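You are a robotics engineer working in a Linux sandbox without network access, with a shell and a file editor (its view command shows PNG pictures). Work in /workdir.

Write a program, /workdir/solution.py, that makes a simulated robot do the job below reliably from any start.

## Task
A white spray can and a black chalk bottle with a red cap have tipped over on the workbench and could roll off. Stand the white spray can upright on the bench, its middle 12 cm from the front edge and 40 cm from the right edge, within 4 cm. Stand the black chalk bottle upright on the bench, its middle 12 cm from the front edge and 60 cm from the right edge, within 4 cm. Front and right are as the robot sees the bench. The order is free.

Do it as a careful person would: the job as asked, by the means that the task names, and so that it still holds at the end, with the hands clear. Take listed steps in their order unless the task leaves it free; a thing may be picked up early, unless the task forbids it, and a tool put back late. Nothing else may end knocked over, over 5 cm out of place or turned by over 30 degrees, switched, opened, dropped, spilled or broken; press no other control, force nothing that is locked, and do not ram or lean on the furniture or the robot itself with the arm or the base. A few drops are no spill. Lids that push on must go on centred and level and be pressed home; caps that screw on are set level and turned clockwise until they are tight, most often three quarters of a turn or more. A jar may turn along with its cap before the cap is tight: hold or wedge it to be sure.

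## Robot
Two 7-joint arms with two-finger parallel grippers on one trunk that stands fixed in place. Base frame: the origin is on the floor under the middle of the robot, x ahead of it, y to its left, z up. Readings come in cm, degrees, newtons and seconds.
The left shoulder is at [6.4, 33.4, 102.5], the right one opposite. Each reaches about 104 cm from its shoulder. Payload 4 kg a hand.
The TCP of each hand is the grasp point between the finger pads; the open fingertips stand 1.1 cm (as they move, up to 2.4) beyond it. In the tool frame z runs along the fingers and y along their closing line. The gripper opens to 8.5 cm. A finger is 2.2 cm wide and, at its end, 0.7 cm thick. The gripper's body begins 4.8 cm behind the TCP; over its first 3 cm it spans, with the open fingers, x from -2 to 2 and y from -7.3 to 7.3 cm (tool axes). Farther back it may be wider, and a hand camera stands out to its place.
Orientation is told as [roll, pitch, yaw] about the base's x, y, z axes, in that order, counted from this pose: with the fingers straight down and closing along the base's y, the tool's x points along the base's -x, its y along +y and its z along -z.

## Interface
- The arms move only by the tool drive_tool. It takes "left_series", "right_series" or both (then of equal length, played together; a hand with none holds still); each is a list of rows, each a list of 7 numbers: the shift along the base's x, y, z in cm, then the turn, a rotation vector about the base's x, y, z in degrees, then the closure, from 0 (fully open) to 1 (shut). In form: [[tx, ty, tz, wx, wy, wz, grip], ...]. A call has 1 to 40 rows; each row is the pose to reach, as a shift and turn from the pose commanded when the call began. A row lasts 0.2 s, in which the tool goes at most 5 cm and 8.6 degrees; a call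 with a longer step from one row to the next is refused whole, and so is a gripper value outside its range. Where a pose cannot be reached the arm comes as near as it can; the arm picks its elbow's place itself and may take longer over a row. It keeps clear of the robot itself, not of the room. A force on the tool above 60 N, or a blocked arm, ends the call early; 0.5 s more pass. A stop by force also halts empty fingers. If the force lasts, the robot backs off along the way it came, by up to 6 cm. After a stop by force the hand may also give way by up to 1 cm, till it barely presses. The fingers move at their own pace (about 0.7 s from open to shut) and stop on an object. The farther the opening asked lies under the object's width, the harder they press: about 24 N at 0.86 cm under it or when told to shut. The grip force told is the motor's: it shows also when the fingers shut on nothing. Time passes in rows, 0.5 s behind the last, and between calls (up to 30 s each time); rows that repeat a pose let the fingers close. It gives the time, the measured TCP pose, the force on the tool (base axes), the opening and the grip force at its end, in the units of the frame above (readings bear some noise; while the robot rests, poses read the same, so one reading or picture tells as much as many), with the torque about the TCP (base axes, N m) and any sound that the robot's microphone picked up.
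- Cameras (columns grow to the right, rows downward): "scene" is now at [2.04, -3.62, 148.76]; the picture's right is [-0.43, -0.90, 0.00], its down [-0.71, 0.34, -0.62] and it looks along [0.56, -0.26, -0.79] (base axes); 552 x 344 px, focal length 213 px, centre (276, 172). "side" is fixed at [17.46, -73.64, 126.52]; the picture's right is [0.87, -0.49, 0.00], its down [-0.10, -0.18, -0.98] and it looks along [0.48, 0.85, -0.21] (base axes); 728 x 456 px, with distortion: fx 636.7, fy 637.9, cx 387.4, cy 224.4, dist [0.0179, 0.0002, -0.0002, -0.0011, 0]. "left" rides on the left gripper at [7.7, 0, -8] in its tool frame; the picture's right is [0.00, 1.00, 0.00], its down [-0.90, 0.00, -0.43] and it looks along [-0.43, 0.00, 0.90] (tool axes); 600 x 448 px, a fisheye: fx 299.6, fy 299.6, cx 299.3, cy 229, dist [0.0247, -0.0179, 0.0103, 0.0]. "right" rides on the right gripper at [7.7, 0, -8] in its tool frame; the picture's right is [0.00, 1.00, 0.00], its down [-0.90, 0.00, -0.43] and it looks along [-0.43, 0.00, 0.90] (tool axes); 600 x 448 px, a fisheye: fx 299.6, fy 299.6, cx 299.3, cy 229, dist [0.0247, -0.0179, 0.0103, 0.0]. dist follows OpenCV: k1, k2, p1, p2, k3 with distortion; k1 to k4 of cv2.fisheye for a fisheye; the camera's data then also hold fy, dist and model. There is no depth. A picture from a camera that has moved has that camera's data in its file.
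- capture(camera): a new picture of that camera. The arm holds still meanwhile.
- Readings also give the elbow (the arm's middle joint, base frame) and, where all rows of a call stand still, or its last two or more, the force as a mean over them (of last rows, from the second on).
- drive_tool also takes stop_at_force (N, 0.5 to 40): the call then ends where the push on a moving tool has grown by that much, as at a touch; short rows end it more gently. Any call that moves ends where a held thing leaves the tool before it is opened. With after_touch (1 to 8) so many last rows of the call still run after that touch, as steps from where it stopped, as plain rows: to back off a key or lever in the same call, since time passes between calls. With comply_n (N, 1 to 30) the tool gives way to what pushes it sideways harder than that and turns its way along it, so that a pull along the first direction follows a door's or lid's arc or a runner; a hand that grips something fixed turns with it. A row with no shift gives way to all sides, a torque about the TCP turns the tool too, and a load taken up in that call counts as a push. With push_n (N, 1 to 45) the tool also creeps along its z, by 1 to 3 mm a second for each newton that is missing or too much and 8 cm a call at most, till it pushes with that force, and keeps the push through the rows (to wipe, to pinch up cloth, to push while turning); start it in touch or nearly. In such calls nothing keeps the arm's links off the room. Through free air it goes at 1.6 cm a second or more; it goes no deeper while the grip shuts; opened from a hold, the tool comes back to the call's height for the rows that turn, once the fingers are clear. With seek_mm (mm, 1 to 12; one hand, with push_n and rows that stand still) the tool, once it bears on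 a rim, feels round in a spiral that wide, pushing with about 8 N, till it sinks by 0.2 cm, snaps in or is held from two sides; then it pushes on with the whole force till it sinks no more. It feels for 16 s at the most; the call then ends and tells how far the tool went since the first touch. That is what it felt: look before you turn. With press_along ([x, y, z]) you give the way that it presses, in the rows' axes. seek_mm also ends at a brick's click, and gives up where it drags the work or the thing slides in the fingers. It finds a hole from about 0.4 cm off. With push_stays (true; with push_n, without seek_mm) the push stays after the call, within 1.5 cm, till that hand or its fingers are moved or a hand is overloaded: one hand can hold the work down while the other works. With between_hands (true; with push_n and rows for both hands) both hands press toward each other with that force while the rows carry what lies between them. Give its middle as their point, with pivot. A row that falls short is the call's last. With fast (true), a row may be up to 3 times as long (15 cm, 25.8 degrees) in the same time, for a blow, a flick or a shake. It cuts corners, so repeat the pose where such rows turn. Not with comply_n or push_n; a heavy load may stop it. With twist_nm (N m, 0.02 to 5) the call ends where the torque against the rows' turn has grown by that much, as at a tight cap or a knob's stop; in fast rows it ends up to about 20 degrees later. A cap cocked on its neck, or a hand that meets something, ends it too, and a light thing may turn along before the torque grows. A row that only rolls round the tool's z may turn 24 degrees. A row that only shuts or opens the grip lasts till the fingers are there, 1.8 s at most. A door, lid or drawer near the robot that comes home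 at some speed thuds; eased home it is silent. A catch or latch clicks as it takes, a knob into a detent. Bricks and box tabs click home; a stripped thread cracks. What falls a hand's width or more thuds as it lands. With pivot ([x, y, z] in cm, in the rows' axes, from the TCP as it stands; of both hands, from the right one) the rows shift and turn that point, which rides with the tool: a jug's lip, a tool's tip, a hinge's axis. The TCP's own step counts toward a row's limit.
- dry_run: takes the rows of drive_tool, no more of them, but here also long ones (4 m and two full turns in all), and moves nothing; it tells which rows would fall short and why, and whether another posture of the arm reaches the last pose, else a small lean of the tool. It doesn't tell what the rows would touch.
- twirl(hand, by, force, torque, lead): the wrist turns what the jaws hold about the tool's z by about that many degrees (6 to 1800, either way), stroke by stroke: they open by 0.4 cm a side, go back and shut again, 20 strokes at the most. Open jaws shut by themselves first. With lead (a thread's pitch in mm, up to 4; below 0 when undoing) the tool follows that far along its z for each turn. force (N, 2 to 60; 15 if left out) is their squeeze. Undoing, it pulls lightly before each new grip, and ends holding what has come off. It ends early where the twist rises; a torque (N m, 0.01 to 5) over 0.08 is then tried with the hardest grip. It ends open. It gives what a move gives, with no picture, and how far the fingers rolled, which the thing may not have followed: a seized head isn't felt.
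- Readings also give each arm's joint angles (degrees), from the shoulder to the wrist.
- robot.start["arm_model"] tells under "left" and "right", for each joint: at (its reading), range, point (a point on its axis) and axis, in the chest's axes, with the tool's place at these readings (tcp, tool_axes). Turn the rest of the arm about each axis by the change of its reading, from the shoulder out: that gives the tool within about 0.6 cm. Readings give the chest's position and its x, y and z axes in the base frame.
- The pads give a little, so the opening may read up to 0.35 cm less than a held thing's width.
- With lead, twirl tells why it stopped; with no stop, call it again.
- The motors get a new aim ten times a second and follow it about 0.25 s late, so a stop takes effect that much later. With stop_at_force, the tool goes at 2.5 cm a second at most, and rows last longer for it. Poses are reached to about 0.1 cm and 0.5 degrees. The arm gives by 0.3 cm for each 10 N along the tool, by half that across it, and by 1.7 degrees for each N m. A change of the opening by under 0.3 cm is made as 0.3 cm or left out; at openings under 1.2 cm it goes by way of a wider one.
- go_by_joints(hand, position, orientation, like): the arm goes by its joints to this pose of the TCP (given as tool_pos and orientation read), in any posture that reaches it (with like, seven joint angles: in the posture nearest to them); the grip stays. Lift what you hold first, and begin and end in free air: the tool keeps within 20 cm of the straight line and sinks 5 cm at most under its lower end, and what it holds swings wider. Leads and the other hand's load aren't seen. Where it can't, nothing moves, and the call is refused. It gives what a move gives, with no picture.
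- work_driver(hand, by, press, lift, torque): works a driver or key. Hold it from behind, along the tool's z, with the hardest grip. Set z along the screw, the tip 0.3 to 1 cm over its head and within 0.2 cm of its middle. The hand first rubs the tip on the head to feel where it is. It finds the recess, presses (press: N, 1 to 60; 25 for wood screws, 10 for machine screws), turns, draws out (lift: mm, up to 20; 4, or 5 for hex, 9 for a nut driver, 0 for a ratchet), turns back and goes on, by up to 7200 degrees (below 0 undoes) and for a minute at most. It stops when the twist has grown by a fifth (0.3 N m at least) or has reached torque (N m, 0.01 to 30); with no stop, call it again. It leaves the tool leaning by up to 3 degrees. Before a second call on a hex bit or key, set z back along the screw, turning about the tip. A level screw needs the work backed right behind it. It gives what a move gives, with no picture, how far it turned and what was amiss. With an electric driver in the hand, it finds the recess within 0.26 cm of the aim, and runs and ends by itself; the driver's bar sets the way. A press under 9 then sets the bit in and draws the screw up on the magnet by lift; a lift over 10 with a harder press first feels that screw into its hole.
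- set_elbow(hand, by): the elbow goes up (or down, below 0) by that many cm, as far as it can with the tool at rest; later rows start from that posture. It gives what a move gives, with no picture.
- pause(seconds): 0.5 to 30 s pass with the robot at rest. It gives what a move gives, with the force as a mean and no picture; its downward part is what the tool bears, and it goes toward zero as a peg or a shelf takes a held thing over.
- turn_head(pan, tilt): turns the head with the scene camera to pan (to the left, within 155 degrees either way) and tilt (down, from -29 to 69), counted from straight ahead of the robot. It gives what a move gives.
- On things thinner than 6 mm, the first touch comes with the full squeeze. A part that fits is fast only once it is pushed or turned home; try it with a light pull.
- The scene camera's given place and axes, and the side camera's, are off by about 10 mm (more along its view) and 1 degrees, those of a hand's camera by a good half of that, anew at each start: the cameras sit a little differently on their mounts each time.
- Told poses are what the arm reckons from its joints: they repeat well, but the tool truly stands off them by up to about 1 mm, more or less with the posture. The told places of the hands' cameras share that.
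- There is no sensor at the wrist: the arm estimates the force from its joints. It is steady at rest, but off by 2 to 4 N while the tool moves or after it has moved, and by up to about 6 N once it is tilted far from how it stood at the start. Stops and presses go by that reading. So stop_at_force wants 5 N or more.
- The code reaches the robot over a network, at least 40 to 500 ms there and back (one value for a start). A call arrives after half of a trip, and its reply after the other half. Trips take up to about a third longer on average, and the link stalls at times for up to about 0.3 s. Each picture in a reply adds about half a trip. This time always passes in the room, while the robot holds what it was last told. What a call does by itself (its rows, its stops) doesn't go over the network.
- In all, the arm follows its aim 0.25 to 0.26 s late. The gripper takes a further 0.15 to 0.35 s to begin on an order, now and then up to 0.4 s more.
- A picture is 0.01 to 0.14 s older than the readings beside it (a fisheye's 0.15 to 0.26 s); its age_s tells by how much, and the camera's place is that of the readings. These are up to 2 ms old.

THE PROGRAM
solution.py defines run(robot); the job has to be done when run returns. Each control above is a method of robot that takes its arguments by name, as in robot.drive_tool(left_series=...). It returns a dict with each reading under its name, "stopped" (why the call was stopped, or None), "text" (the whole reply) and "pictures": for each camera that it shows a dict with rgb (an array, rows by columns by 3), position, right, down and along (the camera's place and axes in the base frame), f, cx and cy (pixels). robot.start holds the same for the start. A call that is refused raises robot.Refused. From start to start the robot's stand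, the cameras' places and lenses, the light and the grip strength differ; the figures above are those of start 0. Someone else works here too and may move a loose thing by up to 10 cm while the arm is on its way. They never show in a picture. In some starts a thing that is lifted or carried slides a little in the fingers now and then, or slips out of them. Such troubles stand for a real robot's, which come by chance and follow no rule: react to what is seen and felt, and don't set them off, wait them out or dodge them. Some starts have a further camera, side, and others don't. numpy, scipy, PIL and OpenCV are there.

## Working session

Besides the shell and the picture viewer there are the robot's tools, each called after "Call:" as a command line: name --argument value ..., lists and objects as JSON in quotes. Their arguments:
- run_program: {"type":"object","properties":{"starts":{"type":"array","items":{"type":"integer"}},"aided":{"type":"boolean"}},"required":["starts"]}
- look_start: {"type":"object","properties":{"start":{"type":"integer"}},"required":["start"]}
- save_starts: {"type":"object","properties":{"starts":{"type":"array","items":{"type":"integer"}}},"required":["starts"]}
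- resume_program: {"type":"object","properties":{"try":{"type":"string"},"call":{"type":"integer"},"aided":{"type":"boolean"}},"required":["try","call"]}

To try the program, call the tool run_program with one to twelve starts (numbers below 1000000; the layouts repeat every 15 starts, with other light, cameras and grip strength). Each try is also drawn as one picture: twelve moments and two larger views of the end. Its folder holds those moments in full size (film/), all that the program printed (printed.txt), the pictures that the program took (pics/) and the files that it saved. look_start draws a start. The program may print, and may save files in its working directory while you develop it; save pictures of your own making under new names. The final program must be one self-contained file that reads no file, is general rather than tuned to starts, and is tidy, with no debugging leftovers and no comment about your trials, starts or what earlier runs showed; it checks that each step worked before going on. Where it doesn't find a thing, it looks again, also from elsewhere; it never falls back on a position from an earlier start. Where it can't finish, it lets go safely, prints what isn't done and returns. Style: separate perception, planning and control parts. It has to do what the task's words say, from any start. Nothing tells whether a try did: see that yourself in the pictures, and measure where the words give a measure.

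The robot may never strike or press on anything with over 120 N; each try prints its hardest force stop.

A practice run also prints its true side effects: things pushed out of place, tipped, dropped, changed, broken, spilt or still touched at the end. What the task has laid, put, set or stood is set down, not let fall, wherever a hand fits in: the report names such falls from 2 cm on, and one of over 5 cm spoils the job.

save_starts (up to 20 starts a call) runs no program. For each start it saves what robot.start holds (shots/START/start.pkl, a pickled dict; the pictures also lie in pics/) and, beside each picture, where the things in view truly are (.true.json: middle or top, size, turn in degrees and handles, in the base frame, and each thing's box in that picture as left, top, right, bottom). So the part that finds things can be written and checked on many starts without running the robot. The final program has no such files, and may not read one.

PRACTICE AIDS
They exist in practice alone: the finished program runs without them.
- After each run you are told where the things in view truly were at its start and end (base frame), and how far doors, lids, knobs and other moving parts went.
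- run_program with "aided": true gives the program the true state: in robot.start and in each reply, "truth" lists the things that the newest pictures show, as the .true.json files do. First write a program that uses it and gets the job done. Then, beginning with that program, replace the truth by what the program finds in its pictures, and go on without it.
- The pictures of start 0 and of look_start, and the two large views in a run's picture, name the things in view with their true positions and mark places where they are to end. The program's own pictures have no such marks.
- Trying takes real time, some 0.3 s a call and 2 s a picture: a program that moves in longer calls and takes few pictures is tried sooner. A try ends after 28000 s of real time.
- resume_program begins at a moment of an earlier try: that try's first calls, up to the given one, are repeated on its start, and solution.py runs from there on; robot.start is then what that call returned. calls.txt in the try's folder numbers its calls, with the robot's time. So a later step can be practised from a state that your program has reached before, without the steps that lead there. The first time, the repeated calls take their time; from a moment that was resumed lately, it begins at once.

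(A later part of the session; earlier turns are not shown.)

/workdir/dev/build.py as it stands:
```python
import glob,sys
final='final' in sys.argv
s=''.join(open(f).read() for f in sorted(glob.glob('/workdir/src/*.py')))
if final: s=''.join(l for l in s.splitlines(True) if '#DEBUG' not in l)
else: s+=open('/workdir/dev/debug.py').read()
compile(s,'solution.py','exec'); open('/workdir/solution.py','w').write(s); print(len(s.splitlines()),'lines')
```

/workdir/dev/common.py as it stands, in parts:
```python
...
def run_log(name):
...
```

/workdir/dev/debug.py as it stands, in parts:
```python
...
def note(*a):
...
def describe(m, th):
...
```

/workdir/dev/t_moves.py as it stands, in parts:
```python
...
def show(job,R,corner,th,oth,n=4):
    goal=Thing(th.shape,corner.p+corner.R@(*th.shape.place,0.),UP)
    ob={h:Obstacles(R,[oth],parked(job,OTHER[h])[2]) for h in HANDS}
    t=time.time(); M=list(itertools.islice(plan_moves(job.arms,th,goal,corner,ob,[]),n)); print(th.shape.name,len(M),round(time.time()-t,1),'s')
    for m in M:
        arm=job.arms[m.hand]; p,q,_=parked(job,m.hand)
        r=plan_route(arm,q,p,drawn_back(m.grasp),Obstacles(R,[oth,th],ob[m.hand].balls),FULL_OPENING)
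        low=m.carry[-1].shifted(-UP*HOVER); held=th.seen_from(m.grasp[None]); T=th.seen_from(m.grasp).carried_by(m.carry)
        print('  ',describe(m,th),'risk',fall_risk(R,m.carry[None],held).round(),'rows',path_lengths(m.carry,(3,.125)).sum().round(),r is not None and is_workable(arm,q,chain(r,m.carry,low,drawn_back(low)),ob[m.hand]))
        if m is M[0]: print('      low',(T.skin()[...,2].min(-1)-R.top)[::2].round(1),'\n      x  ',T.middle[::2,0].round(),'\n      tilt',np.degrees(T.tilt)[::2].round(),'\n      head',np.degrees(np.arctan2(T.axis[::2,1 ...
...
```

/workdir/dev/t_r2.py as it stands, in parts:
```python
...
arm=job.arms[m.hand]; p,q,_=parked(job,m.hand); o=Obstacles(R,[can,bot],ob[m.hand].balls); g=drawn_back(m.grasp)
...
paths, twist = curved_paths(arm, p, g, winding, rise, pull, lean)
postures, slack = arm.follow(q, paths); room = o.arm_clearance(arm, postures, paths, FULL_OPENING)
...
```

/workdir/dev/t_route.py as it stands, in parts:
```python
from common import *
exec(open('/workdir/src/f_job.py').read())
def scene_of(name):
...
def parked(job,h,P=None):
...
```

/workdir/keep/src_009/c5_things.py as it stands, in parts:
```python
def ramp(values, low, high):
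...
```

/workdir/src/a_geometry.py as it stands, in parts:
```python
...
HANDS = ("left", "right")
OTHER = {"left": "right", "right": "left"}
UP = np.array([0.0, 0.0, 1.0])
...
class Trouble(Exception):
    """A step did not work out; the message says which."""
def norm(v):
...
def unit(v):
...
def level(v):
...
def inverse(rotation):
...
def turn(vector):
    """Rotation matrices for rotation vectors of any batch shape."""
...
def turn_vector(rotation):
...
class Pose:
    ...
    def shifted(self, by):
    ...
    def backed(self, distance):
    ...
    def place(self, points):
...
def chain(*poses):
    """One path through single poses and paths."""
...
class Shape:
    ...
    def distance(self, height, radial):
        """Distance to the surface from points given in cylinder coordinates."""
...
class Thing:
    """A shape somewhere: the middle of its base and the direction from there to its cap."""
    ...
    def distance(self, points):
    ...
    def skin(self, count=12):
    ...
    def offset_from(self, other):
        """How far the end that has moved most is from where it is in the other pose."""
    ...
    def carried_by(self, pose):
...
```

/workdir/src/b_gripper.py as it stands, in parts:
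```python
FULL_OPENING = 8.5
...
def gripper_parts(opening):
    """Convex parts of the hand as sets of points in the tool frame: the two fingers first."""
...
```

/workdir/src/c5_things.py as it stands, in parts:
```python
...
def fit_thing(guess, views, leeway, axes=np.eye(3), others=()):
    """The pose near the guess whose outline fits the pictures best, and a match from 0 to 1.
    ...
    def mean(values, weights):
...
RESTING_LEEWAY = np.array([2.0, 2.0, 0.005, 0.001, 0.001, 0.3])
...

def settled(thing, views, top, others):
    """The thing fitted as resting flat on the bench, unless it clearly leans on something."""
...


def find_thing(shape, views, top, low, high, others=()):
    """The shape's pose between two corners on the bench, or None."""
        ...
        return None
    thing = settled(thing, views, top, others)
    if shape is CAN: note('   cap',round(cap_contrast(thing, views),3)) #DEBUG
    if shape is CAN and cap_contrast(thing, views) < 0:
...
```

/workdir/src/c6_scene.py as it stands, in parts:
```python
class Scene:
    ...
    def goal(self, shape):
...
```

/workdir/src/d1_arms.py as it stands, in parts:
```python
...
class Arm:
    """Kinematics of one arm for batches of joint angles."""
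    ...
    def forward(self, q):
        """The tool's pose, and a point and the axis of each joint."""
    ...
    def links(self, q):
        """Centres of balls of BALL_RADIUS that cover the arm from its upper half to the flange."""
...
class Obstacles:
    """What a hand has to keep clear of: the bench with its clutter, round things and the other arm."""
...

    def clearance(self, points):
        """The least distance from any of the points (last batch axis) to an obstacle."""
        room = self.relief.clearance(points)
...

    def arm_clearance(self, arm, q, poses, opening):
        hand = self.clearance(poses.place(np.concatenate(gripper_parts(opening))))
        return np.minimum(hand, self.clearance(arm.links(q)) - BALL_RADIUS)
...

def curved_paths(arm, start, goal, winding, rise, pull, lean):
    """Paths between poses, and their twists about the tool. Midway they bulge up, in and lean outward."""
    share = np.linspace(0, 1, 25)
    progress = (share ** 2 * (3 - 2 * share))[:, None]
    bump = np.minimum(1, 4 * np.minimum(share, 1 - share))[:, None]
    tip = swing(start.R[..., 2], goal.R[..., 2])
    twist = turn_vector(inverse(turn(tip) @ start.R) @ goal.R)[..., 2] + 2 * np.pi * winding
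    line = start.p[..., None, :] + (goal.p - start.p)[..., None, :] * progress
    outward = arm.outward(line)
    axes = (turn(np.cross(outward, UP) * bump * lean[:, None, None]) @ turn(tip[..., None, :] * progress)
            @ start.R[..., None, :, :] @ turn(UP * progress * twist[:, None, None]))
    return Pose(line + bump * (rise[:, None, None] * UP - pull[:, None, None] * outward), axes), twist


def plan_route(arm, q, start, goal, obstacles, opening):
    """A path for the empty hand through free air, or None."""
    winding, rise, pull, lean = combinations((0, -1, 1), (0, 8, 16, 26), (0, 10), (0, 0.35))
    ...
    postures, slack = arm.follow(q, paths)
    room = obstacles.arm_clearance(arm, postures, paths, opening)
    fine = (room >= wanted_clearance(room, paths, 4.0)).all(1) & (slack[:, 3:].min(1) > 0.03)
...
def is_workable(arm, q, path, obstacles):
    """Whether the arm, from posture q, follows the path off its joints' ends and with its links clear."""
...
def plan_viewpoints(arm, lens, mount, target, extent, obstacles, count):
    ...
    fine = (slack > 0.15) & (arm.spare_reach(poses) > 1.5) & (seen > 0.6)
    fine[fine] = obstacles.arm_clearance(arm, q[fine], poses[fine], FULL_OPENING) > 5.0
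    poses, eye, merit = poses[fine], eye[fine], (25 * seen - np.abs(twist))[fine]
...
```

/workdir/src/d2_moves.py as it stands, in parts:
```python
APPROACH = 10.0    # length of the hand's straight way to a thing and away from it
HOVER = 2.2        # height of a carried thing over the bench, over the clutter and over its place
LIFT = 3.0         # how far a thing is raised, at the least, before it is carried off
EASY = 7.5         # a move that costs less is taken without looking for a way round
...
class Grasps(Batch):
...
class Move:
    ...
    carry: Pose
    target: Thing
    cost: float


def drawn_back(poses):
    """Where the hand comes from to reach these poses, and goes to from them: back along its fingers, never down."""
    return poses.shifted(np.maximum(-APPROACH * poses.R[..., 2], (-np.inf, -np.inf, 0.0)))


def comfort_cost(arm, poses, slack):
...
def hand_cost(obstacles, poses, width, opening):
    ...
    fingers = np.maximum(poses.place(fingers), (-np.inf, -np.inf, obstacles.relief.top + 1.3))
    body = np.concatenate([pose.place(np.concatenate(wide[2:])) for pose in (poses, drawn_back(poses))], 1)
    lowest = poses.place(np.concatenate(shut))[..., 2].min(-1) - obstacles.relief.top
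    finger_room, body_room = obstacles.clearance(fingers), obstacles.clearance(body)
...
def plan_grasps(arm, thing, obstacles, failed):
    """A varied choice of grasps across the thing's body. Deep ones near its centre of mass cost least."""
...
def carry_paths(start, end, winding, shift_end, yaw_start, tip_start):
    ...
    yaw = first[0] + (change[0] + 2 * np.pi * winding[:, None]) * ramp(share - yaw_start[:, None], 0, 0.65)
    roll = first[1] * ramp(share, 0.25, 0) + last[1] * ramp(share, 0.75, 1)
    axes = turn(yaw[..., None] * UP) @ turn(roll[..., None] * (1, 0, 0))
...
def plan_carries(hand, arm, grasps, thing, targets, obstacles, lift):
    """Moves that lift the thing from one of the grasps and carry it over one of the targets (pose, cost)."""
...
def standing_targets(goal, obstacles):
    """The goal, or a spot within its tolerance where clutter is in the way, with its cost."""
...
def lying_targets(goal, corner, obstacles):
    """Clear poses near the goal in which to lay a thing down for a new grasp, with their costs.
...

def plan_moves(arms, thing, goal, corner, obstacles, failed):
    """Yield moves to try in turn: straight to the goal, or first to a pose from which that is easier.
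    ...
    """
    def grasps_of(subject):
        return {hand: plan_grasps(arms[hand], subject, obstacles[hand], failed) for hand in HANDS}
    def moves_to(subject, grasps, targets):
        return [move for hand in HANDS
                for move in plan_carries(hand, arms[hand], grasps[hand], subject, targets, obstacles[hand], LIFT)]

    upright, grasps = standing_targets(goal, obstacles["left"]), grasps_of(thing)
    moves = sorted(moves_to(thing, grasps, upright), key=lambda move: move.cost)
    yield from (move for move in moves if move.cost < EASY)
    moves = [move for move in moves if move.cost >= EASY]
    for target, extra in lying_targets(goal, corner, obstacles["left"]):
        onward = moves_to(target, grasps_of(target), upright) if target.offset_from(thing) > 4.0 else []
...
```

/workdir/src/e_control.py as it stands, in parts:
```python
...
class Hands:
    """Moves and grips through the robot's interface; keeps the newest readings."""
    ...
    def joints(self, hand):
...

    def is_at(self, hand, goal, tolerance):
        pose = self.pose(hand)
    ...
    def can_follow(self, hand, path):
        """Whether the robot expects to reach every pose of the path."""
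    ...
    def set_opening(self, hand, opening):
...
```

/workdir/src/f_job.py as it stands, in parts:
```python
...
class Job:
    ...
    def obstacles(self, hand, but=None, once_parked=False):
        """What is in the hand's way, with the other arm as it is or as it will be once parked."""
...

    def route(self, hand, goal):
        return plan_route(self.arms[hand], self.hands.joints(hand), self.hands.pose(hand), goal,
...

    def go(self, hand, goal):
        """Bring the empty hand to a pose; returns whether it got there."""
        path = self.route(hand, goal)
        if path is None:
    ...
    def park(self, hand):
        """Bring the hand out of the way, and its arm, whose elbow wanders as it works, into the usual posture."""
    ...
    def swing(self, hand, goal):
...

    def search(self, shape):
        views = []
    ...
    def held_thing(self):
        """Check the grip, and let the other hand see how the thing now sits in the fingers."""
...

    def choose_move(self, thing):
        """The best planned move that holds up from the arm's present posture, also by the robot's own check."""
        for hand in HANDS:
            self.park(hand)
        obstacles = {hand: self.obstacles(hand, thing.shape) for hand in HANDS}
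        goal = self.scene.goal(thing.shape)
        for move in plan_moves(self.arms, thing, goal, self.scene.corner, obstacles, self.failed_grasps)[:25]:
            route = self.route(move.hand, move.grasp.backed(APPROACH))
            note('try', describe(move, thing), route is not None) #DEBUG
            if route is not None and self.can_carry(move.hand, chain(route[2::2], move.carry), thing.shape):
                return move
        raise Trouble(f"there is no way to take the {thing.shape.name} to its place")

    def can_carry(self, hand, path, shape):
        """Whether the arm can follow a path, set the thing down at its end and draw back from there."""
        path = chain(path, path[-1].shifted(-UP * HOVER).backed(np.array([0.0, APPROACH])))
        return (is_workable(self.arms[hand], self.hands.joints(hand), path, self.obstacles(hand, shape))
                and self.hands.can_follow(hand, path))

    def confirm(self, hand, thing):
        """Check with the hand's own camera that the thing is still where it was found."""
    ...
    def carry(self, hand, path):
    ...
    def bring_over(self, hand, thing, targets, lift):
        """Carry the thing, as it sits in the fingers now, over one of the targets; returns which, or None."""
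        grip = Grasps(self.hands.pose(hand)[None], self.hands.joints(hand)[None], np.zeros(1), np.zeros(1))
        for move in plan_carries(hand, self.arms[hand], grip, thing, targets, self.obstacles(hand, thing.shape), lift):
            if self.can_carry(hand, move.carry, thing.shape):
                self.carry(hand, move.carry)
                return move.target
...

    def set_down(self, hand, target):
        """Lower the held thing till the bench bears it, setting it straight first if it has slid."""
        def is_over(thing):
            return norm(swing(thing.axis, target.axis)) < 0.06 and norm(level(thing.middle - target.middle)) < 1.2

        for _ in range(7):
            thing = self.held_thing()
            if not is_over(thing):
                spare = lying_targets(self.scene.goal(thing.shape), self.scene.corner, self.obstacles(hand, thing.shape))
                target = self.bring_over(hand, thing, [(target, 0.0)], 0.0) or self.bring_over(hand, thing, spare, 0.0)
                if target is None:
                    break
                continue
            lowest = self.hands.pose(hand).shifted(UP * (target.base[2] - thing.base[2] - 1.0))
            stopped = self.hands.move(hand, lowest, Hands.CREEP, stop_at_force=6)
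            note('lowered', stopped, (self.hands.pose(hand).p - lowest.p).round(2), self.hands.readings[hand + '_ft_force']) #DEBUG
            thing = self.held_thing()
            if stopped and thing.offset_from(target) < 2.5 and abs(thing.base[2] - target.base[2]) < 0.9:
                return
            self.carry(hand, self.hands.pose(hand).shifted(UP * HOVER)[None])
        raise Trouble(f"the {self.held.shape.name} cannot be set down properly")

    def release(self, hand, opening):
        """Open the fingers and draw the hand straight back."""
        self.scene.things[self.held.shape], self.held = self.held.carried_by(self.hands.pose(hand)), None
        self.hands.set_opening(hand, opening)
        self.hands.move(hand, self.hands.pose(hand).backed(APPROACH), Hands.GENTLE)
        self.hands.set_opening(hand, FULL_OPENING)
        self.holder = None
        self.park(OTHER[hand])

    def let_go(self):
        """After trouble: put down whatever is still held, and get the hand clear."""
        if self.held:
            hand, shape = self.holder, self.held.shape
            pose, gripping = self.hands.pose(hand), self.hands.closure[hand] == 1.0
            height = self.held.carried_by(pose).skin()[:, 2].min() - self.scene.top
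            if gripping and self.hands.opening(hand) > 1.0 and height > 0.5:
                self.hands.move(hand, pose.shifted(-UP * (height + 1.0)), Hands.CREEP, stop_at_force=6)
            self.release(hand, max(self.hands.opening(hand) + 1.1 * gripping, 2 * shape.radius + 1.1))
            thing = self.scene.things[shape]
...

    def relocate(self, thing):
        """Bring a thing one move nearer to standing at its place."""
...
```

```bash
cd /workdir; python - <<'E'
p='src/d1_arms.py'; s=open(p).read()
s=s.replace('''    progress = (share ** 2 * (3 - 2 * share))[:, None]
''','''    progress = (1 - np.cos(np.pi * ramp(share, 0.12, 0.88)))[:, None] / 2
''')
open(p,'w').write(s)
p='src/d2_moves.py'; s=open(p).read()
s=s.replace("roll = first[1] * ramp(share, 0.25, 0) + last[1] * ramp(share, 0.75, 1)","roll = first[1] * ramp(shifted, 0.5, 0.1) + last[1] * ramp(share, 0.75, 1)")
a=s.index('    for target, extra in lying_targets(goal'); 
s=s[:a]+'''    detours = [moves_to(thing, grasps, [target]) for target in lying_targets(goal, corner, obstacles["left"])
               if target[0].offset_from(thing) > 4.0]
    for first in sorted(filter(None, detours), key=lambda options: options[0].cost):
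        if len(moves) >= 8 and first[0].cost + 2.0 > min(move.cost for move in moves):
            break
        onward = moves_to(first[0].target, grasps_of(first[0].target), upright)
        moves += [replace(move, cost=move.cost + 1.0 + onward[0].cost) for move in first[:4] if onward]
    yield from cheapest_first(moves)
'''
s=s.replace('''        return [move for hand in HANDS
                for move in plan_carries(hand, arms[hand], grasps[hand], subject, targets, obstacles[hand], LIFT)]
''','''        return cheapest_first(move for hand in HANDS for move in plan_carries(
            hand, arms[hand], grasps[hand], subject, targets, obstacles[hand], LIFT))
''').replace('''    moves = sorted(moves_to(thing, grasps, upright), key=lambda move: move.cost)
''','''    moves = moves_to(thing, grasps, upright)
''').replace('''    def grasps_of(subject):''','''    def cheapest_first(moves):
        return sorted(moves, key=lambda move: move.cost)

    def grasps_of(subject):''')
open(p,'w').write(s)

p='src/f_job.py'; s=open(p).read()
s=s.replace("for move in plan_moves(self.arms, thing, goal, self.scene.corner, obstacles, self.failed_grasps)[:25]:","for move in plan_moves(self.arms, thing, goal, self.scene.corner, obstacles, self.failed_grasps):")
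s=s.replace("move.grasp.backed(APPROACH)","drawn_back(move.grasp)")
s=s.replace('''        path = chain(path, path[-1].shifted(-UP * HOVER).backed(np.array([0.0, APPROACH])))
''','''        place = path[-1].shifted(-UP * HOVER)
        path = chain(path, place, drawn_back(place))
''')
a=s.index('    def set_down(self'); b=s.index('    def relocate(self')
s=s[:a]+'''    def set_down(self, hand, target):
        """Lower the held thing till the bench bears it, setting it straight first if it has slid."""
        def is_over(thing):
            askew = norm(swing(thing.axis, target.axis))
            return askew < (0.2 if target.lies else 0.09) and norm(level(thing.middle - target.middle)) < 1.8

        for _ in range(7):
            thing = self.held_thing()
            if not is_over(thing):
                spare = lying_targets(self.scene.goal(thing.shape), self.scene.corner, self.obstacles(hand, thing.shape))
                target = self.bring_over(hand, thing, [(target, 0.0)], 0.0) or self.bring_over(hand, thing, spare, 0.0)
                if target is None:
                    break
                continue
            lowest = self.hands.pose(hand).shifted(-UP * (self.scene.height_of(thing) + 1.0))
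            stopped = self.hands.move(hand, lowest, Hands.CREEP, stop_at_force=6)
            note('lowered', stopped, (self.hands.pose(hand).p - lowest.p).round(2), self.hands.readings[hand + '_ft_force']) #DEBUG
            thing = self.held_thing()
            if stopped and abs(self.scene.height_of(thing)) < 0.8 and (target.lies or thing.tilt < 0.12):
                return
            self.carry(hand, self.hands.pose(hand).shifted(UP * 1.5)[None])
        raise Trouble(f"the {self.held.shape.name} cannot be set down properly")

    def release(self, hand, opening):
        """Open the fingers and draw the hand back."""
        self.scene.settle(self.held.carried_by(self.hands.pose(hand)))
        self.held = None
        self.hands.set_opening(hand, opening)
        self.hands.move(hand, drawn_back(self.hands.pose(hand)), Hands.GENTLE)
        self.hands.set_opening(hand, FULL_OPENING)
        self.holder = None
        self.park(OTHER[hand])

    def let_go(self):
        """After trouble: put down whatever is still held, and get the hand clear."""
        if not self.held:
            return
        hand, opening = self.holder, 2 * self.held.shape.radius + 1.1
        if self.hands.is_shut(hand):
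            self.hands.set_opening(hand, 0.0)
            pose = self.hands.pose(hand)
            height = self.scene.height_of(self.held.carried_by(pose))
            if self.hands.opening(hand) < 1.0:
                opening = 0.0
            elif height > 0.5:
                self.hands.move(hand, pose.shifted(-UP * (height + 1.0)), Hands.CREEP, stop_at_force=6)
        self.release(hand, opening)

'''+s[b:]
open(p,'w').write(s)

p='src/e_control.py'; s=open(p).read()
s=s.replace('''    def is_at(self''','''    def is_shut(self, hand):
        return self.closure[hand] == 1.0

    def is_at(self''')
open(p,'w').write(s)

p='src/c6_scene.py'; s=open(p).read()
s=s.replace('''    def search(self''','''    def height_of(self, thing):
        return thing.skin()[:, 2].min() - self.top

    def settle(self, thing):
        """Expect a thing that was let go to rest on the bench right under where it was."""
        self.things[thing.shape] = resting(thing, self.top)

    def search(self''')
open(p,'w').write(s)

p='src/c5_things.py'; s=open(p).read()
a=s.index('def settled('); b=s.index('def find_thing(')
s=s[:a]+'''def resting(thing, top):
    """The nearest pose in which the thing lies or stands flat on the bench."""
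    axis, height = (unit(level(thing.axis)), thing.shape.radius) if thing.lies else (UP, thing.shape.length / 2)
    return Thing(thing.shape, level(thing.middle) + UP * (top + height) - axis * thing.shape.length / 2, axis)


'''+s[b:]
s=s.replace('''    thing = settled(thing, views, top, others)
''','''    if resting(thing, top).offset_from(thing) < 1.5:
        thing = fit_thing(resting(thing, top), views, RESTING_LEEWAY, others=others)[0]
''')
open(p,'w').write(s)
E
cd dev; python t_moves.py 009_start8 | grep -v "^      "; cd ..; python dev/build.py
```

```text
009_start8
white spray can 4 2.1 s
   right c3.3 t8 phi21 cam1 s9.2 b0.7 o8.4 endz[ 0.21  0.97 -0.13] tgt[ 59. -25. 101.][0. 0. 1.] risk [36.] rows 24.0 True
   right c3.5 t8 phi21 cam1 s9.2 b0.7 o8.4 endz[ 0.45  0.88 -0.13] tgt[ 59. -25. 101.][0. 0. 1.] risk [40.] rows 26.0 True
   right c3.5 t8 phi21 cam1 s9.2 b0.7 o8.4 endz[-0.05  0.99 -0.13] tgt[ 59. -25. 101.][0. 0. 1.] risk [38.] rows 24.0 True
   right c3.6 t8 phi21 cam1 s9.2 b0.7 o8.4 endz[-0.05  0.99 -0.13] tgt[ 59. -25. 101.][0. 0. 1.] risk [40.] rows 24.0 True
black chalk bottle 4 29.3 s
   left c11.0 t-7 phi-21 cam-1 s2.8 b1.1 o7.3 endz[ 0.07 -0.11 -0.99] tgt[60. -5. 91.][ 0.5 -0.9  0. ] risk [22.] rows 12.0 True
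   left c11.0 t-7 phi-21 cam1 s2.8 b1.1 o7.3 endz[ 0.07 -0.11 -0.99] tgt[60. -5. 91.][ 0.5 -0.9  0. ] risk [22.] rows 12.0 True
   left c11.0 t-7 phi-21 cam-1 s2.8 b1.1 o7.3 endz[ 0.21 -0.03 -0.98] tgt[60. -5. 91.][ 0.5 -0.9  0. ] risk [23.] rows 14.0 True
   left c11.0 t-7 phi-21 cam1 s2.8 b1.1 o7.3 endz[ 0.21 -0.03 -0.98] tgt[60. -5. 91.][ 0.5 -0.9  0. ] risk [23.] rows 14.0 True
black chalk bottle 2 3.9 s
   right c2.0 t22 phi-0 cam1 s4.6 b0.3 o7.3 endz[ 0.65 -0.65 -0.38] tgt[59. -5. 94.][0. 0. 1.] risk [4.] rows 14.0 False
   right c2.1 t22 phi-0 cam1 s4.6 b0.3 o7.3 endz[ 0.8  -0.46 -0.38] tgt[59. -5. 94.][0. 0. 1.] risk [4.] rows 15.0 False
1680 lines
```

```bash
cd /workdir/dev; python t_r2.py | tail -6 | cut -c1-200
```

```text
right c2.0 t22 phi-0 cam1 s4.6 b0.3 o7.3 endz[ 0.65 -0.65 -0.38] tgt[59. -5. 94.][0. 0. 1.] [ 61.2   -7.23 100.12] [-0.19  0.33 -0.92] 5.353220115061717
[0 0 0 0 0 0 0 0 0 0 0 0 0 0 0 0] 
 [ 0.4  0.4  0.4  0.4  0.3  0.4  0.4  0.4 -1.   0.4  0.2  0.4 -1.   0.1 -1.   0.3] 1.1339932386065152
[ 5.9  5.9  5.9  5.5  2.8  0.6 -0.8 -2.2 -1.8 -1.3 -1.4  0.5  2.9] [0.5 0.6 0.6 0.7 0.7 0.8 0.8 1.  1.  0.8 0.7 0.6 0.4] [33. 33. 31. 30. 28. 27. 26. 21. 18. 14. 11.  8.  5.]
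[ 5.9  5.9  5.9  5.9  5.9  3.3  0.9 -1.1 -1.2 -0.1 -0.6  0.6  2.9] [0.8 0.8 0.8 0.9 0.9 0.9 0.9 0.9 0.8 0.7 0.7 0.6 0.4] [26. 26. 25. 24. 23. 22. 21. 18. 15. 13. 10.  8.  5.]
[5.9 5.9 5.9 5.9 5.9 5.9 5.9 4.3 0.8 1.3 1.5 1.  2.9] [0.6 0.6 0.6 0.6 0.7 0.7 0.7 0.7 0.7 0.6 0.6 0.5 0.4] [19. 18. 18. 17. 17. 16. 15. 14. 12. 10.  9.  7.  5.]
```

```bash
cd /workdir; python - <<'E'
p='src/d2_moves.py'; s=open(p).read()
s=s.replace('''    body = np.concatenate([pose.place(np.concatenate(wide[2:])) for pose in (poses, drawn_back(poses))], 1)
''','''    way = (poses, drawn_back(poses), drawn_back(poses).shifted(UP * 6.0))
    body = np.concatenate([pose.place(np.concatenate(wide[2:])) for pose in way], 1)
''')
open(p,'w').write(s)
E
cd dev; python t_moves.py 009_start8 009_start10| grep -v "^      "; cd ..; python dev/build.py
```

```text
009_start8
white spray can 4 2.5 s
   right c3.3 t8 phi21 cam1 s9.2 b0.7 o8.4 endz[ 0.21  0.97 -0.13] tgt[ 59. -25. 101.][0. 0. 1.] risk [36.] rows 24.0 True
   right c3.5 t8 phi21 cam1 s9.2 b0.7 o8.4 endz[ 0.45  0.88 -0.13] tgt[ 59. -25. 101.][0. 0. 1.] risk [40.] rows 26.0 True
   right c3.5 t8 phi21 cam1 s9.2 b0.7 o8.4 endz[-0.05  0.99 -0.13] tgt[ 59. -25. 101.][0. 0. 1.] risk [38.] rows 24.0 True
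   right c3.6 t8 phi21 cam1 s9.2 b0.7 o8.4 endz[-0.05  0.99 -0.13] tgt[ 59. -25. 101.][0. 0. 1.] risk [40.] rows 24.0 True
black chalk bottle 4 32.6 s
   left c11.0 t-7 phi-21 cam-1 s2.8 b1.1 o7.3 endz[ 0.07 -0.11 -0.99] tgt[60. -5. 91.][ 0.5 -0.9  0. ] risk [22.] rows 12.0 True
   left c11.0 t-7 phi-21 cam1 s2.8 b1.1 o7.3 endz[ 0.07 -0.11 -0.99] tgt[60. -5. 91.][ 0.5 -0.9  0. ] risk [22.] rows 12.0 True
   left c11.0 t-7 phi-21 cam-1 s2.8 b1.1 o7.3 endz[ 0.21 -0.03 -0.98] tgt[60. -5. 91.][ 0.5 -0.9  0. ] risk [23.] rows 14.0 True
   left c11.0 t-7 phi-21 cam1 s2.8 b1.1 o7.3 endz[ 0.21 -0.03 -0.98] tgt[60. -5. 91.][ 0.5 -0.9  0. ] risk [23.] rows 14.0 True
black chalk bottle 2 4.1 s
   right c2.0 t22 phi-0 cam1 s4.6 b0.3 o7.3 endz[ 0.65 -0.65 -0.38] tgt[59. -5. 94.][0. 0. 1.] risk [4.] rows 14.0 False
   right c2.1 t22 phi-0 cam1 s4.6 b0.3 o7.3 endz[ 0.8  -0.46 -0.38] tgt[59. -5. 94.][0. 0. 1.] risk [4.] rows 15.0 False
009_start10
white spray can 4 2.2 s
   right c2.9 t8 phi21 cam1 s9.2 b0.7 o8.4 endz[ 0.21  0.97 -0.13] tgt[ 59. -25. 101.][0. 0. 1.] risk [34.] rows 24.0 True
   right c3.1 t8 phi21 cam1 s9.2 b0.7 o8.4 endz[-0.05  0.99 -0.13] tgt[ 59. -25. 101.][0. 0. 1.] risk [36.] rows 23.0 True
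   right c3.2 t0 phi21 cam1 s11.5 b0.7 o8.4 endz[ 0.21  0.98 -0.  ] tgt[ 59. -25. 101.][0. 0. 1.] risk [37.] rows 24.0 True
   right c3.3 t15 phi21 cam1 s9.2 b0.7 o8.4 endz[ 0.44  0.86 -0.26] tgt[ 59. -25. 101.][0. 0. 1.] risk [38.] rows 25.0 True
black chalk bottle 4 17.4 s
   left c9.8 t-7 phi-21 cam1 s2.8 b1.1 o7.3 endz[ 0.07 -0.11 -0.99] tgt[60. -5. 91.][ 0.5 -0.9  0. ] risk [22.] rows 12.0 True
   left c9.8 t-7 phi-21 cam-1 s2.8 b1.1 o7.3 endz[ 0.07 -0.11 -0.99] tgt[60. -5. 91.][ 0.5 -0.9  0. ] risk [22.] rows 12.0 True
   left c9.9 t-7 phi-21 cam1 s2.8 b1.1 o7.3 endz[-0.08 -0.2  -0.98] tgt[60. -5. 91.][ 0.5 -0.9  0. ] risk [23.] rows 14.0 True
   left c9.9 t-7 phi-21 cam-1 s2.8 b1.1 o7.3 endz[-0.08 -0.2  -0.98] tgt[60. -5. 91.][ 0.5 -0.9  0. ] risk [23.] rows 14.0 True
black chalk bottle 2 4.0 s
   right c1.8 t30 phi-0 cam1 s4.6 b0.7 o7.3 endz[ 0.61 -0.61 -0.5 ] tgt[59. -5. 94.][0. 0. 1.] risk [4.] rows 14.0 False
   right c2.0 t30 phi-0 cam1 s4.6 b0.7 o7.3 endz[ 0.43 -0.75 -0.5 ] tgt[59. -5. 94.][0. 0. 1.] risk [4.] rows 14.0 False
1681 lines
```

```bash
cd /workdir/dev; cat >> t_r2.py <<'E'
i=11
for k in range(18,25):
    pose=paths[i][k]; L=arm.links(postures[i,k])
    print(pose.p.round(),pose.R[:,2],pose.R[:,0],[round(float(can.distance(pose.place(x)).min()),1) for x in gripper_parts(8.5)],(can.distance(L)-5).min().round(1))
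E
python t_r2.py | tail -7 | cut -c1-200
```

```text
[ 50. -14. 118.] [ 0.16  0.42 -0.89] [ 0.63 -0.74 -0.24] [10.5, 11.2, 10.7, 11.7, 11.0, 12.6, 8.4, 17.2, 14.9] 18.1
[ 53. -12. 114.] [ 0.08  0.43 -0.9 ] [ 0.59 -0.75 -0.3 ] [9.6, 10.9, 8.6, 10.1, 8.5, 8.8, 4.3, 14.7, 10.2] 14.0
[ 55. -10. 111.] [ 0.01  0.42 -0.91] [ 0.55 -0.76 -0.34] [9.3, 11.5, 7.5, 10.0, 7.3, 6.5, 0.8, 13.3, 6.6] 10.7
[ 57.  -9. 108.] [-0.05  0.4  -0.92] [ 0.52 -0.77 -0.36] [9.4, 12.7, 6.4, 10.1, 6.5, 5.6, 1.3, 12.6, 3.9] 8.2
[ 58.  -9. 105.] [-0.09  0.38 -0.92] [ 0.5  -0.78 -0.37] [9.3, 13.8, 5.8, 10.9, 6.7, 5.2, 2.4, 11.9, 1.5] 6.4
[ 60.  -8. 103.] [-0.14  0.35 -0.92] [ 0.48 -0.79 -0.38] [9.5, 14.9, 5.7, 12.5, 7.6, 5.9, 4.4, 12.0, 1.0] 5.4
[ 61.  -7. 100.] [-0.19  0.33 -0.92] [ 0.46 -0.8  -0.38] [10.0, 16.2, 6.1, 14.2, 8.6, 6.8, 6.4, 13.0, 2.9] 5.7
```

```bash
cd /workdir; python - <<'E'
p='src/d2_moves.py'; s=open(p).read()
s=s.replace('''    way = (poses, drawn_back(poses), drawn_back(poses).shifted(UP * 6.0))
    body = np.concatenate([pose.place(np.concatenate(wide[2:])) for pose in way], 1)
''','''    body = np.concatenate([pose.place(np.concatenate(wide[2:])) for pose in (poses, drawn_back(poses))], 1)
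''')
s=s.replace('''    target: Thing
    cost: float
''','''    target: Thing
    cost: float
    route: Pose = None    # the empty hand's way to the grasp

    def rehearsal(self):
        """The hand's whole path: to the thing, to the target and away again."""
        place = self.carry[-1].shifted(-UP * HOVER)
        return chain(*([self.route[2::2]] if self.route else []), self.carry, place, drawn_back(place))
''')
a=s.index('def plan_moves(')
s=s[:a]+'''class MovePlanner:
    """Plans how to bring a thing to its goal; postures and obstacles are given for each hand."""

    def __init__(self, arms, postures, obstacles, failed_grasps):
        self.arms, self.postures, self.obstacles, self.failed_grasps = arms, postures, obstacles, failed_grasps

    def grasps(self, thing):
        return {hand: plan_grasps(self.arms[hand], thing, self.obstacles[hand], self.failed_grasps) for hand in HANDS}

    def carries(self, thing, grasps, targets):
        return cheapest_first(move for hand in HANDS for move in plan_carries(
            hand, self.arms[hand], grasps[hand], thing, targets, self.obstacles[hand], LIFT))

    def routed(self, moves, thing):
        """Yield those moves, with a route added, that the arm can get to and carry out."""
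        for move in moves:
            arm, q, obstacles = self.arms[move.hand], self.postures[move.hand], self.obstacles[move.hand]
            move = replace(move, route=plan_route(arm, q, drawn_back(move.grasp), obstacles.including(thing)))
            if move.route and is_workable(arm, q, move.rehearsal(), obstacles):
                yield move

    def moves(self, thing, goal, corner):
        """Yield moves to try in turn: straight to the goal, or first to a pose from which that is easier."""
        upright, grasps = standing_targets(goal, self.obstacles["left"]), self.grasps(thing)
        direct = self.carries(thing, grasps, upright)
        yield from self.routed([move for move in direct if move.cost < EASY], thing)
        moves = [move for move in direct if move.cost >= EASY]
        detours = [self.carries(thing, grasps, [(target, cost)])[:4]
                   for target, cost in lying_targets(goal, corner, self.obstacles["left"]) if target.offset_from(thing) > 4.0]
        for first in sorted(filter(None, detours), key=lambda options: options[0].cost):
            if len(moves) >= 8 and first[0].cost + 2.0 > min(move.cost for move in moves):
                break
            laid = first[0].target
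            onward = next(self.routed(self.carries(laid, self.grasps(laid), upright)[:6], laid), None)
            if onward:
                moves += [replace(move, cost=move.cost + 1.0 + onward.cost) for move in first]
        yield from self.routed(cheapest_first(moves), thing)
'''
s=s.replace('''def drawn_back(poses):''','''def cheapest_first(moves):
    return sorted(moves, key=lambda move: move.cost)


def drawn_back(poses):''')
open(p,'w').write(s)

p='src/d1_arms.py'; s=open(p).read()
s=s.replace('''    def clearance(self, points):
        """The least''','''    def including(self, thing):
        return Obstacles(self.relief, self.things + [thing], self.balls)

    def clearance(self, points):
        """The least''')
s=s.replace('''    def arm_clearance(self, arm, q, poses, opening):
        hand = self.clearance(poses.place(np.concatenate(gripper_parts(opening))))''','''    def arm_clearance(self, arm, q, poses):
        hand = self.clearance(poses.place(np.concatenate(gripper_parts(FULL_OPENING))))''')
s=s.replace("poses[fine], FULL_OPENING)","poses[fine])")
s=s.replace('''def plan_route(arm, q, start, goal, obstacles, opening):
    """A path for the empty hand through free air, or None."""''','''def plan_route(arm, q, goal, obstacles):
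    """A path for the empty hand through free air, from posture q to the goal; or None."""''')
s=s.replace("curved_paths(arm, start, goal, winding, rise, pull, lean)\n    postures","curved_paths(arm, arm.forward(q[None])[0][0], goal, winding, rise, pull, lean)\n    postures")
s=s.replace("arm_clearance(arm, postures, paths, opening)","arm_clearance(arm, postures, paths)")
s=s.replace('''    tip = swing(start.R[..., 2], goal.R[..., 2])
    twist = turn_vector(inverse(turn(tip) @ start.R) @ goal.R)[..., 2] + 2 * np.pi * winding
    line = start.p[..., None, :] + (goal.p - start.p)[..., None, :] * progress
    outward = arm.outward(line)
    axes = (turn(np.cross(outward, UP) * bump * lean[:, None, None]) @ turn(tip[..., None, :] * progress)
            @ start.R[..., None, :, :] @ turn(UP * progress * twist[:, None, None]))
''','''    tip = swing(start.R[:, 2], goal.R[:, 2])
    twist = turn_vector((turn(tip) @ start.R).T @ goal.R)[2] + 2 * np.pi * winding
    line = start.p + (goal.p - start.p) * progress
    outward = arm.outward(line)
    axes = (turn(np.cross(outward, UP) * bump * lean[:, None, None]) @ turn(tip * progress)
            @ start.R @ turn(UP * progress * twist[:, None, None]))
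''')
open(p,'w').write(s)

p='src/f_job.py'; s=open(p).read()
a=s.index('    def route(self'); b=s.index('    def go(self')
s=s[:a]+s[b:]
s=s.replace("path = self.route(hand, goal)","path = plan_route(self.arms[hand], self.hands.joints(hand), goal, self.obstacles(hand))")
a=s.index('    def choose_move(self'); b=s.index('    def confirm(self')
s=s[:a]+'''    def choose_move(self, thing):
        """The best planned move that the robot's own check agrees with."""
        for hand in HANDS:
            self.park(hand)
        planner = MovePlanner(self.arms, {hand: self.hands.joints(hand) for hand in HANDS},
                              {hand: self.obstacles(hand, thing.shape) for hand in HANDS}, self.failed_grasps)
        for move in planner.moves(thing, self.scene.goal(thing.shape), self.scene.corner):
            note('try', describe(move, thing)) #DEBUG
            if self.hands.can_follow(move.hand, move.rehearsal()):
                return move
        raise Trouble(f"there is no way to take the {thing.shape.name} to its place")

'''+s[b:]
s=s.replace('''        grip = Grasps(self.hands.pose(hand)[None], self.hands.joints(hand)[None], np.zeros(1), np.zeros(1))
        for move in plan_carries(hand, self.arms[hand], grip, thing, targets, self.obstacles(hand, thing.shape), lift):
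            if self.can_carry(hand, move.carry, thing.shape):
''','''        arm, q, obstacles = self.arms[hand], self.hands.joints(hand), self.obstacles(hand, thing.shape)
        grip = Grasps(self.hands.pose(hand)[None], q[None], np.zeros(1), np.zeros(1))
        for move in plan_carries(hand, arm, grip, thing, targets, obstacles, lift):
            if is_workable(arm, q, move.rehearsal(), obstacles) and self.hands.can_follow(hand, move.rehearsal()):
''')
open(p,'w').write(s)
p='dev/t_moves.py'; s=open(p).read()
s=s.replace("plan_moves(job.arms,th,goal,corner,ob,[])","MovePlanner(job.arms,{h:parked(job,h)[1] for h in HANDS},ob,[]).moves(th,goal,corner)").replace("        r=plan_route(arm,q,p,drawn_back(m.grasp),Obstacles(R,[oth,th],ob[m.hand].balls),FULL_OPENING)\n","").replace(",r is not None and is_workable(arm,q,chain(r,m.carry,low,drawn_back(low)),ob[m.hand])","").replace("n=4","n=2")
open(p,'w').write(s)
E
cd dev; python t_moves.py 009_start8 009_start10| grep -v "^      "; cd ..; python dev/build.py; python - <<'E'
import sys; sys.path.insert(0,'/workdir/dev')
from common import *
D=run_log('009_start10'); arms={h:Arm(D['start'],h) for h in HANDS}
e=np.array([[norm(arms[d['hand']].forward(d['q0'][None])[0].p[0]-d['p']),np.degrees(norm(turn_vector(arms[d['hand']].forward(d['q0'][None])[0].R[0]@d['R'].T)))] for d in D['drives']]); print(e.mean(0),e.max(0))
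E
```

```text
009_start8
white spray can 2 2.7 s
   right c3.3 t8 phi21 cam1 s9.2 b0.7 o8.4 endz[ 0.21  0.97 -0.13] tgt[ 59. -25. 101.][0. 0. 1.] risk [36.] rows 24.0
   right c3.5 t8 phi21 cam1 s9.2 b0.7 o8.4 endz[ 0.45  0.88 -0.13] tgt[ 59. -25. 101.][0. 0. 1.] risk [40.] rows 26.0
black chalk bottle 2 37.5 s
   left c11.2 t-7 phi-21 cam1 s2.8 b1.1 o7.3 endz[ 0.21  0.03 -0.98] tgt[60. -5. 91.][0.5 0.9 0. ] risk [34.] rows 22.0
   left c11.2 t-7 phi-21 cam1 s2.8 b1.1 o7.3 endz[ 0.21  0.03 -0.98] tgt[60. -5. 91.][0.5 0.9 0. ] risk [34.] rows 22.0
black chalk bottle 2 3.7 s
   left c1.2 t30 phi0 cam1 s4.6 b0.7 o7.3 endz[ 0.61  0.61 -0.5 ] tgt[59. -5. 94.][0. 0. 1.] risk [4.] rows 14.0
   left c1.2 t30 phi0 cam1 s4.6 b0.7 o7.3 endz[ 0.75  0.43 -0.5 ] tgt[59. -5. 94.][0. 0. 1.] risk [4.] rows 15.0
009_start10
white spray can 2 2.5 s
   right c2.9 t8 phi21 cam1 s9.2 b0.7 o8.4 endz[ 0.21  0.97 -0.13] tgt[ 59. -25. 101.][0. 0. 1.] risk [34.] rows 24.0
   right c3.1 t8 phi21 cam1 s9.2 b0.7 o8.4 endz[-0.05  0.99 -0.13] tgt[ 59. -25. 101.][0. 0. 1.] risk [36.] rows 23.0
black chalk bottle 2 27.1 s
   left c10.4 t-7 phi-21 cam1 s2.8 b1.1 o7.3 endz[ 0.21  0.03 -0.98] tgt[60. -5. 91.][0.5 0.9 0. ] risk [50.] rows 24.0
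   left c10.4 t-7 phi-21 cam1 s2.8 b1.1 o7.3 endz[ 0.21  0.03 -0.98] tgt[60. -5. 91.][0.5 0.9 0. ] risk [50.] rows 24.0
black chalk bottle 2 3.7 s
   left c1.2 t30 phi0 cam1 s4.6 b0.7 o7.3 endz[ 0.61  0.61 -0.5 ] tgt[59. -5. 94.][0. 0. 1.] risk [4.] rows 14.0
   left c1.3 t30 phi0 cam1 s4.6 b0.3 o7.3 endz[ 0.61  0.61 -0.5 ] tgt[59. -5. 94.][0. 0. 1.] risk [4.] rows 14.0
1692 lines
[0.06 0.09] [0.14 0.2 ]
```

```bash
cd /workdir && ls && wc -l src/*.py && cat dev/build.py && cat dev/show.sh
```

```text
dev
keep
pics
runs
shots
solution.py
src
start0
  223 src/a_geometry.py
   31 src/b_gripper.py
   97 src/c1_camera.py
   69 src/c2_calib.py
   48 src/c4_sweep.py
   38 src/c4b_edges.py
   55 src/c4c_relief.py
  175 src/c5_things.py
   54 src/c6_scene.py
  206 src/d1_arms.py
  237 src/d2_moves.py
   93 src/e_control.py
  313 src/f_job.py
 1639 total
import glob,sys
final='final' in sys.argv
s=''.join(open(f).read() for f in sorted(glob.glob('/workdir/src/*.py')))
if final: s=''.join(l for l in s.splitlines(True) if '#DEBUG' not in l)
else: s+=open('/workdir/dev/debug.py').read()
compile(s,'solution.py','exec'); open('/workdir/solution.py','w').write(s); print(len(s.splitlines()),'lines')
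#!/bin/bash
# usage: show.sh runprefix [pattern]
for d in /workdir/runs/$1*; do echo "== $(basename $d)"; cat $d/printed.txt; grep -E "${2:-held|grip|no route|not there|lowered|short by|refused|!!|try}" $d/notes.txt | sed -E 's/stopped in row [0-9]+ \([a-z]+ hand\): the force on the tool changed by as much as was asked; [^[]*/touch /; s/ +/ /g; s/\[ /[/g; s/ \]/]/g' | cut -c1-${3:-200}; done
```

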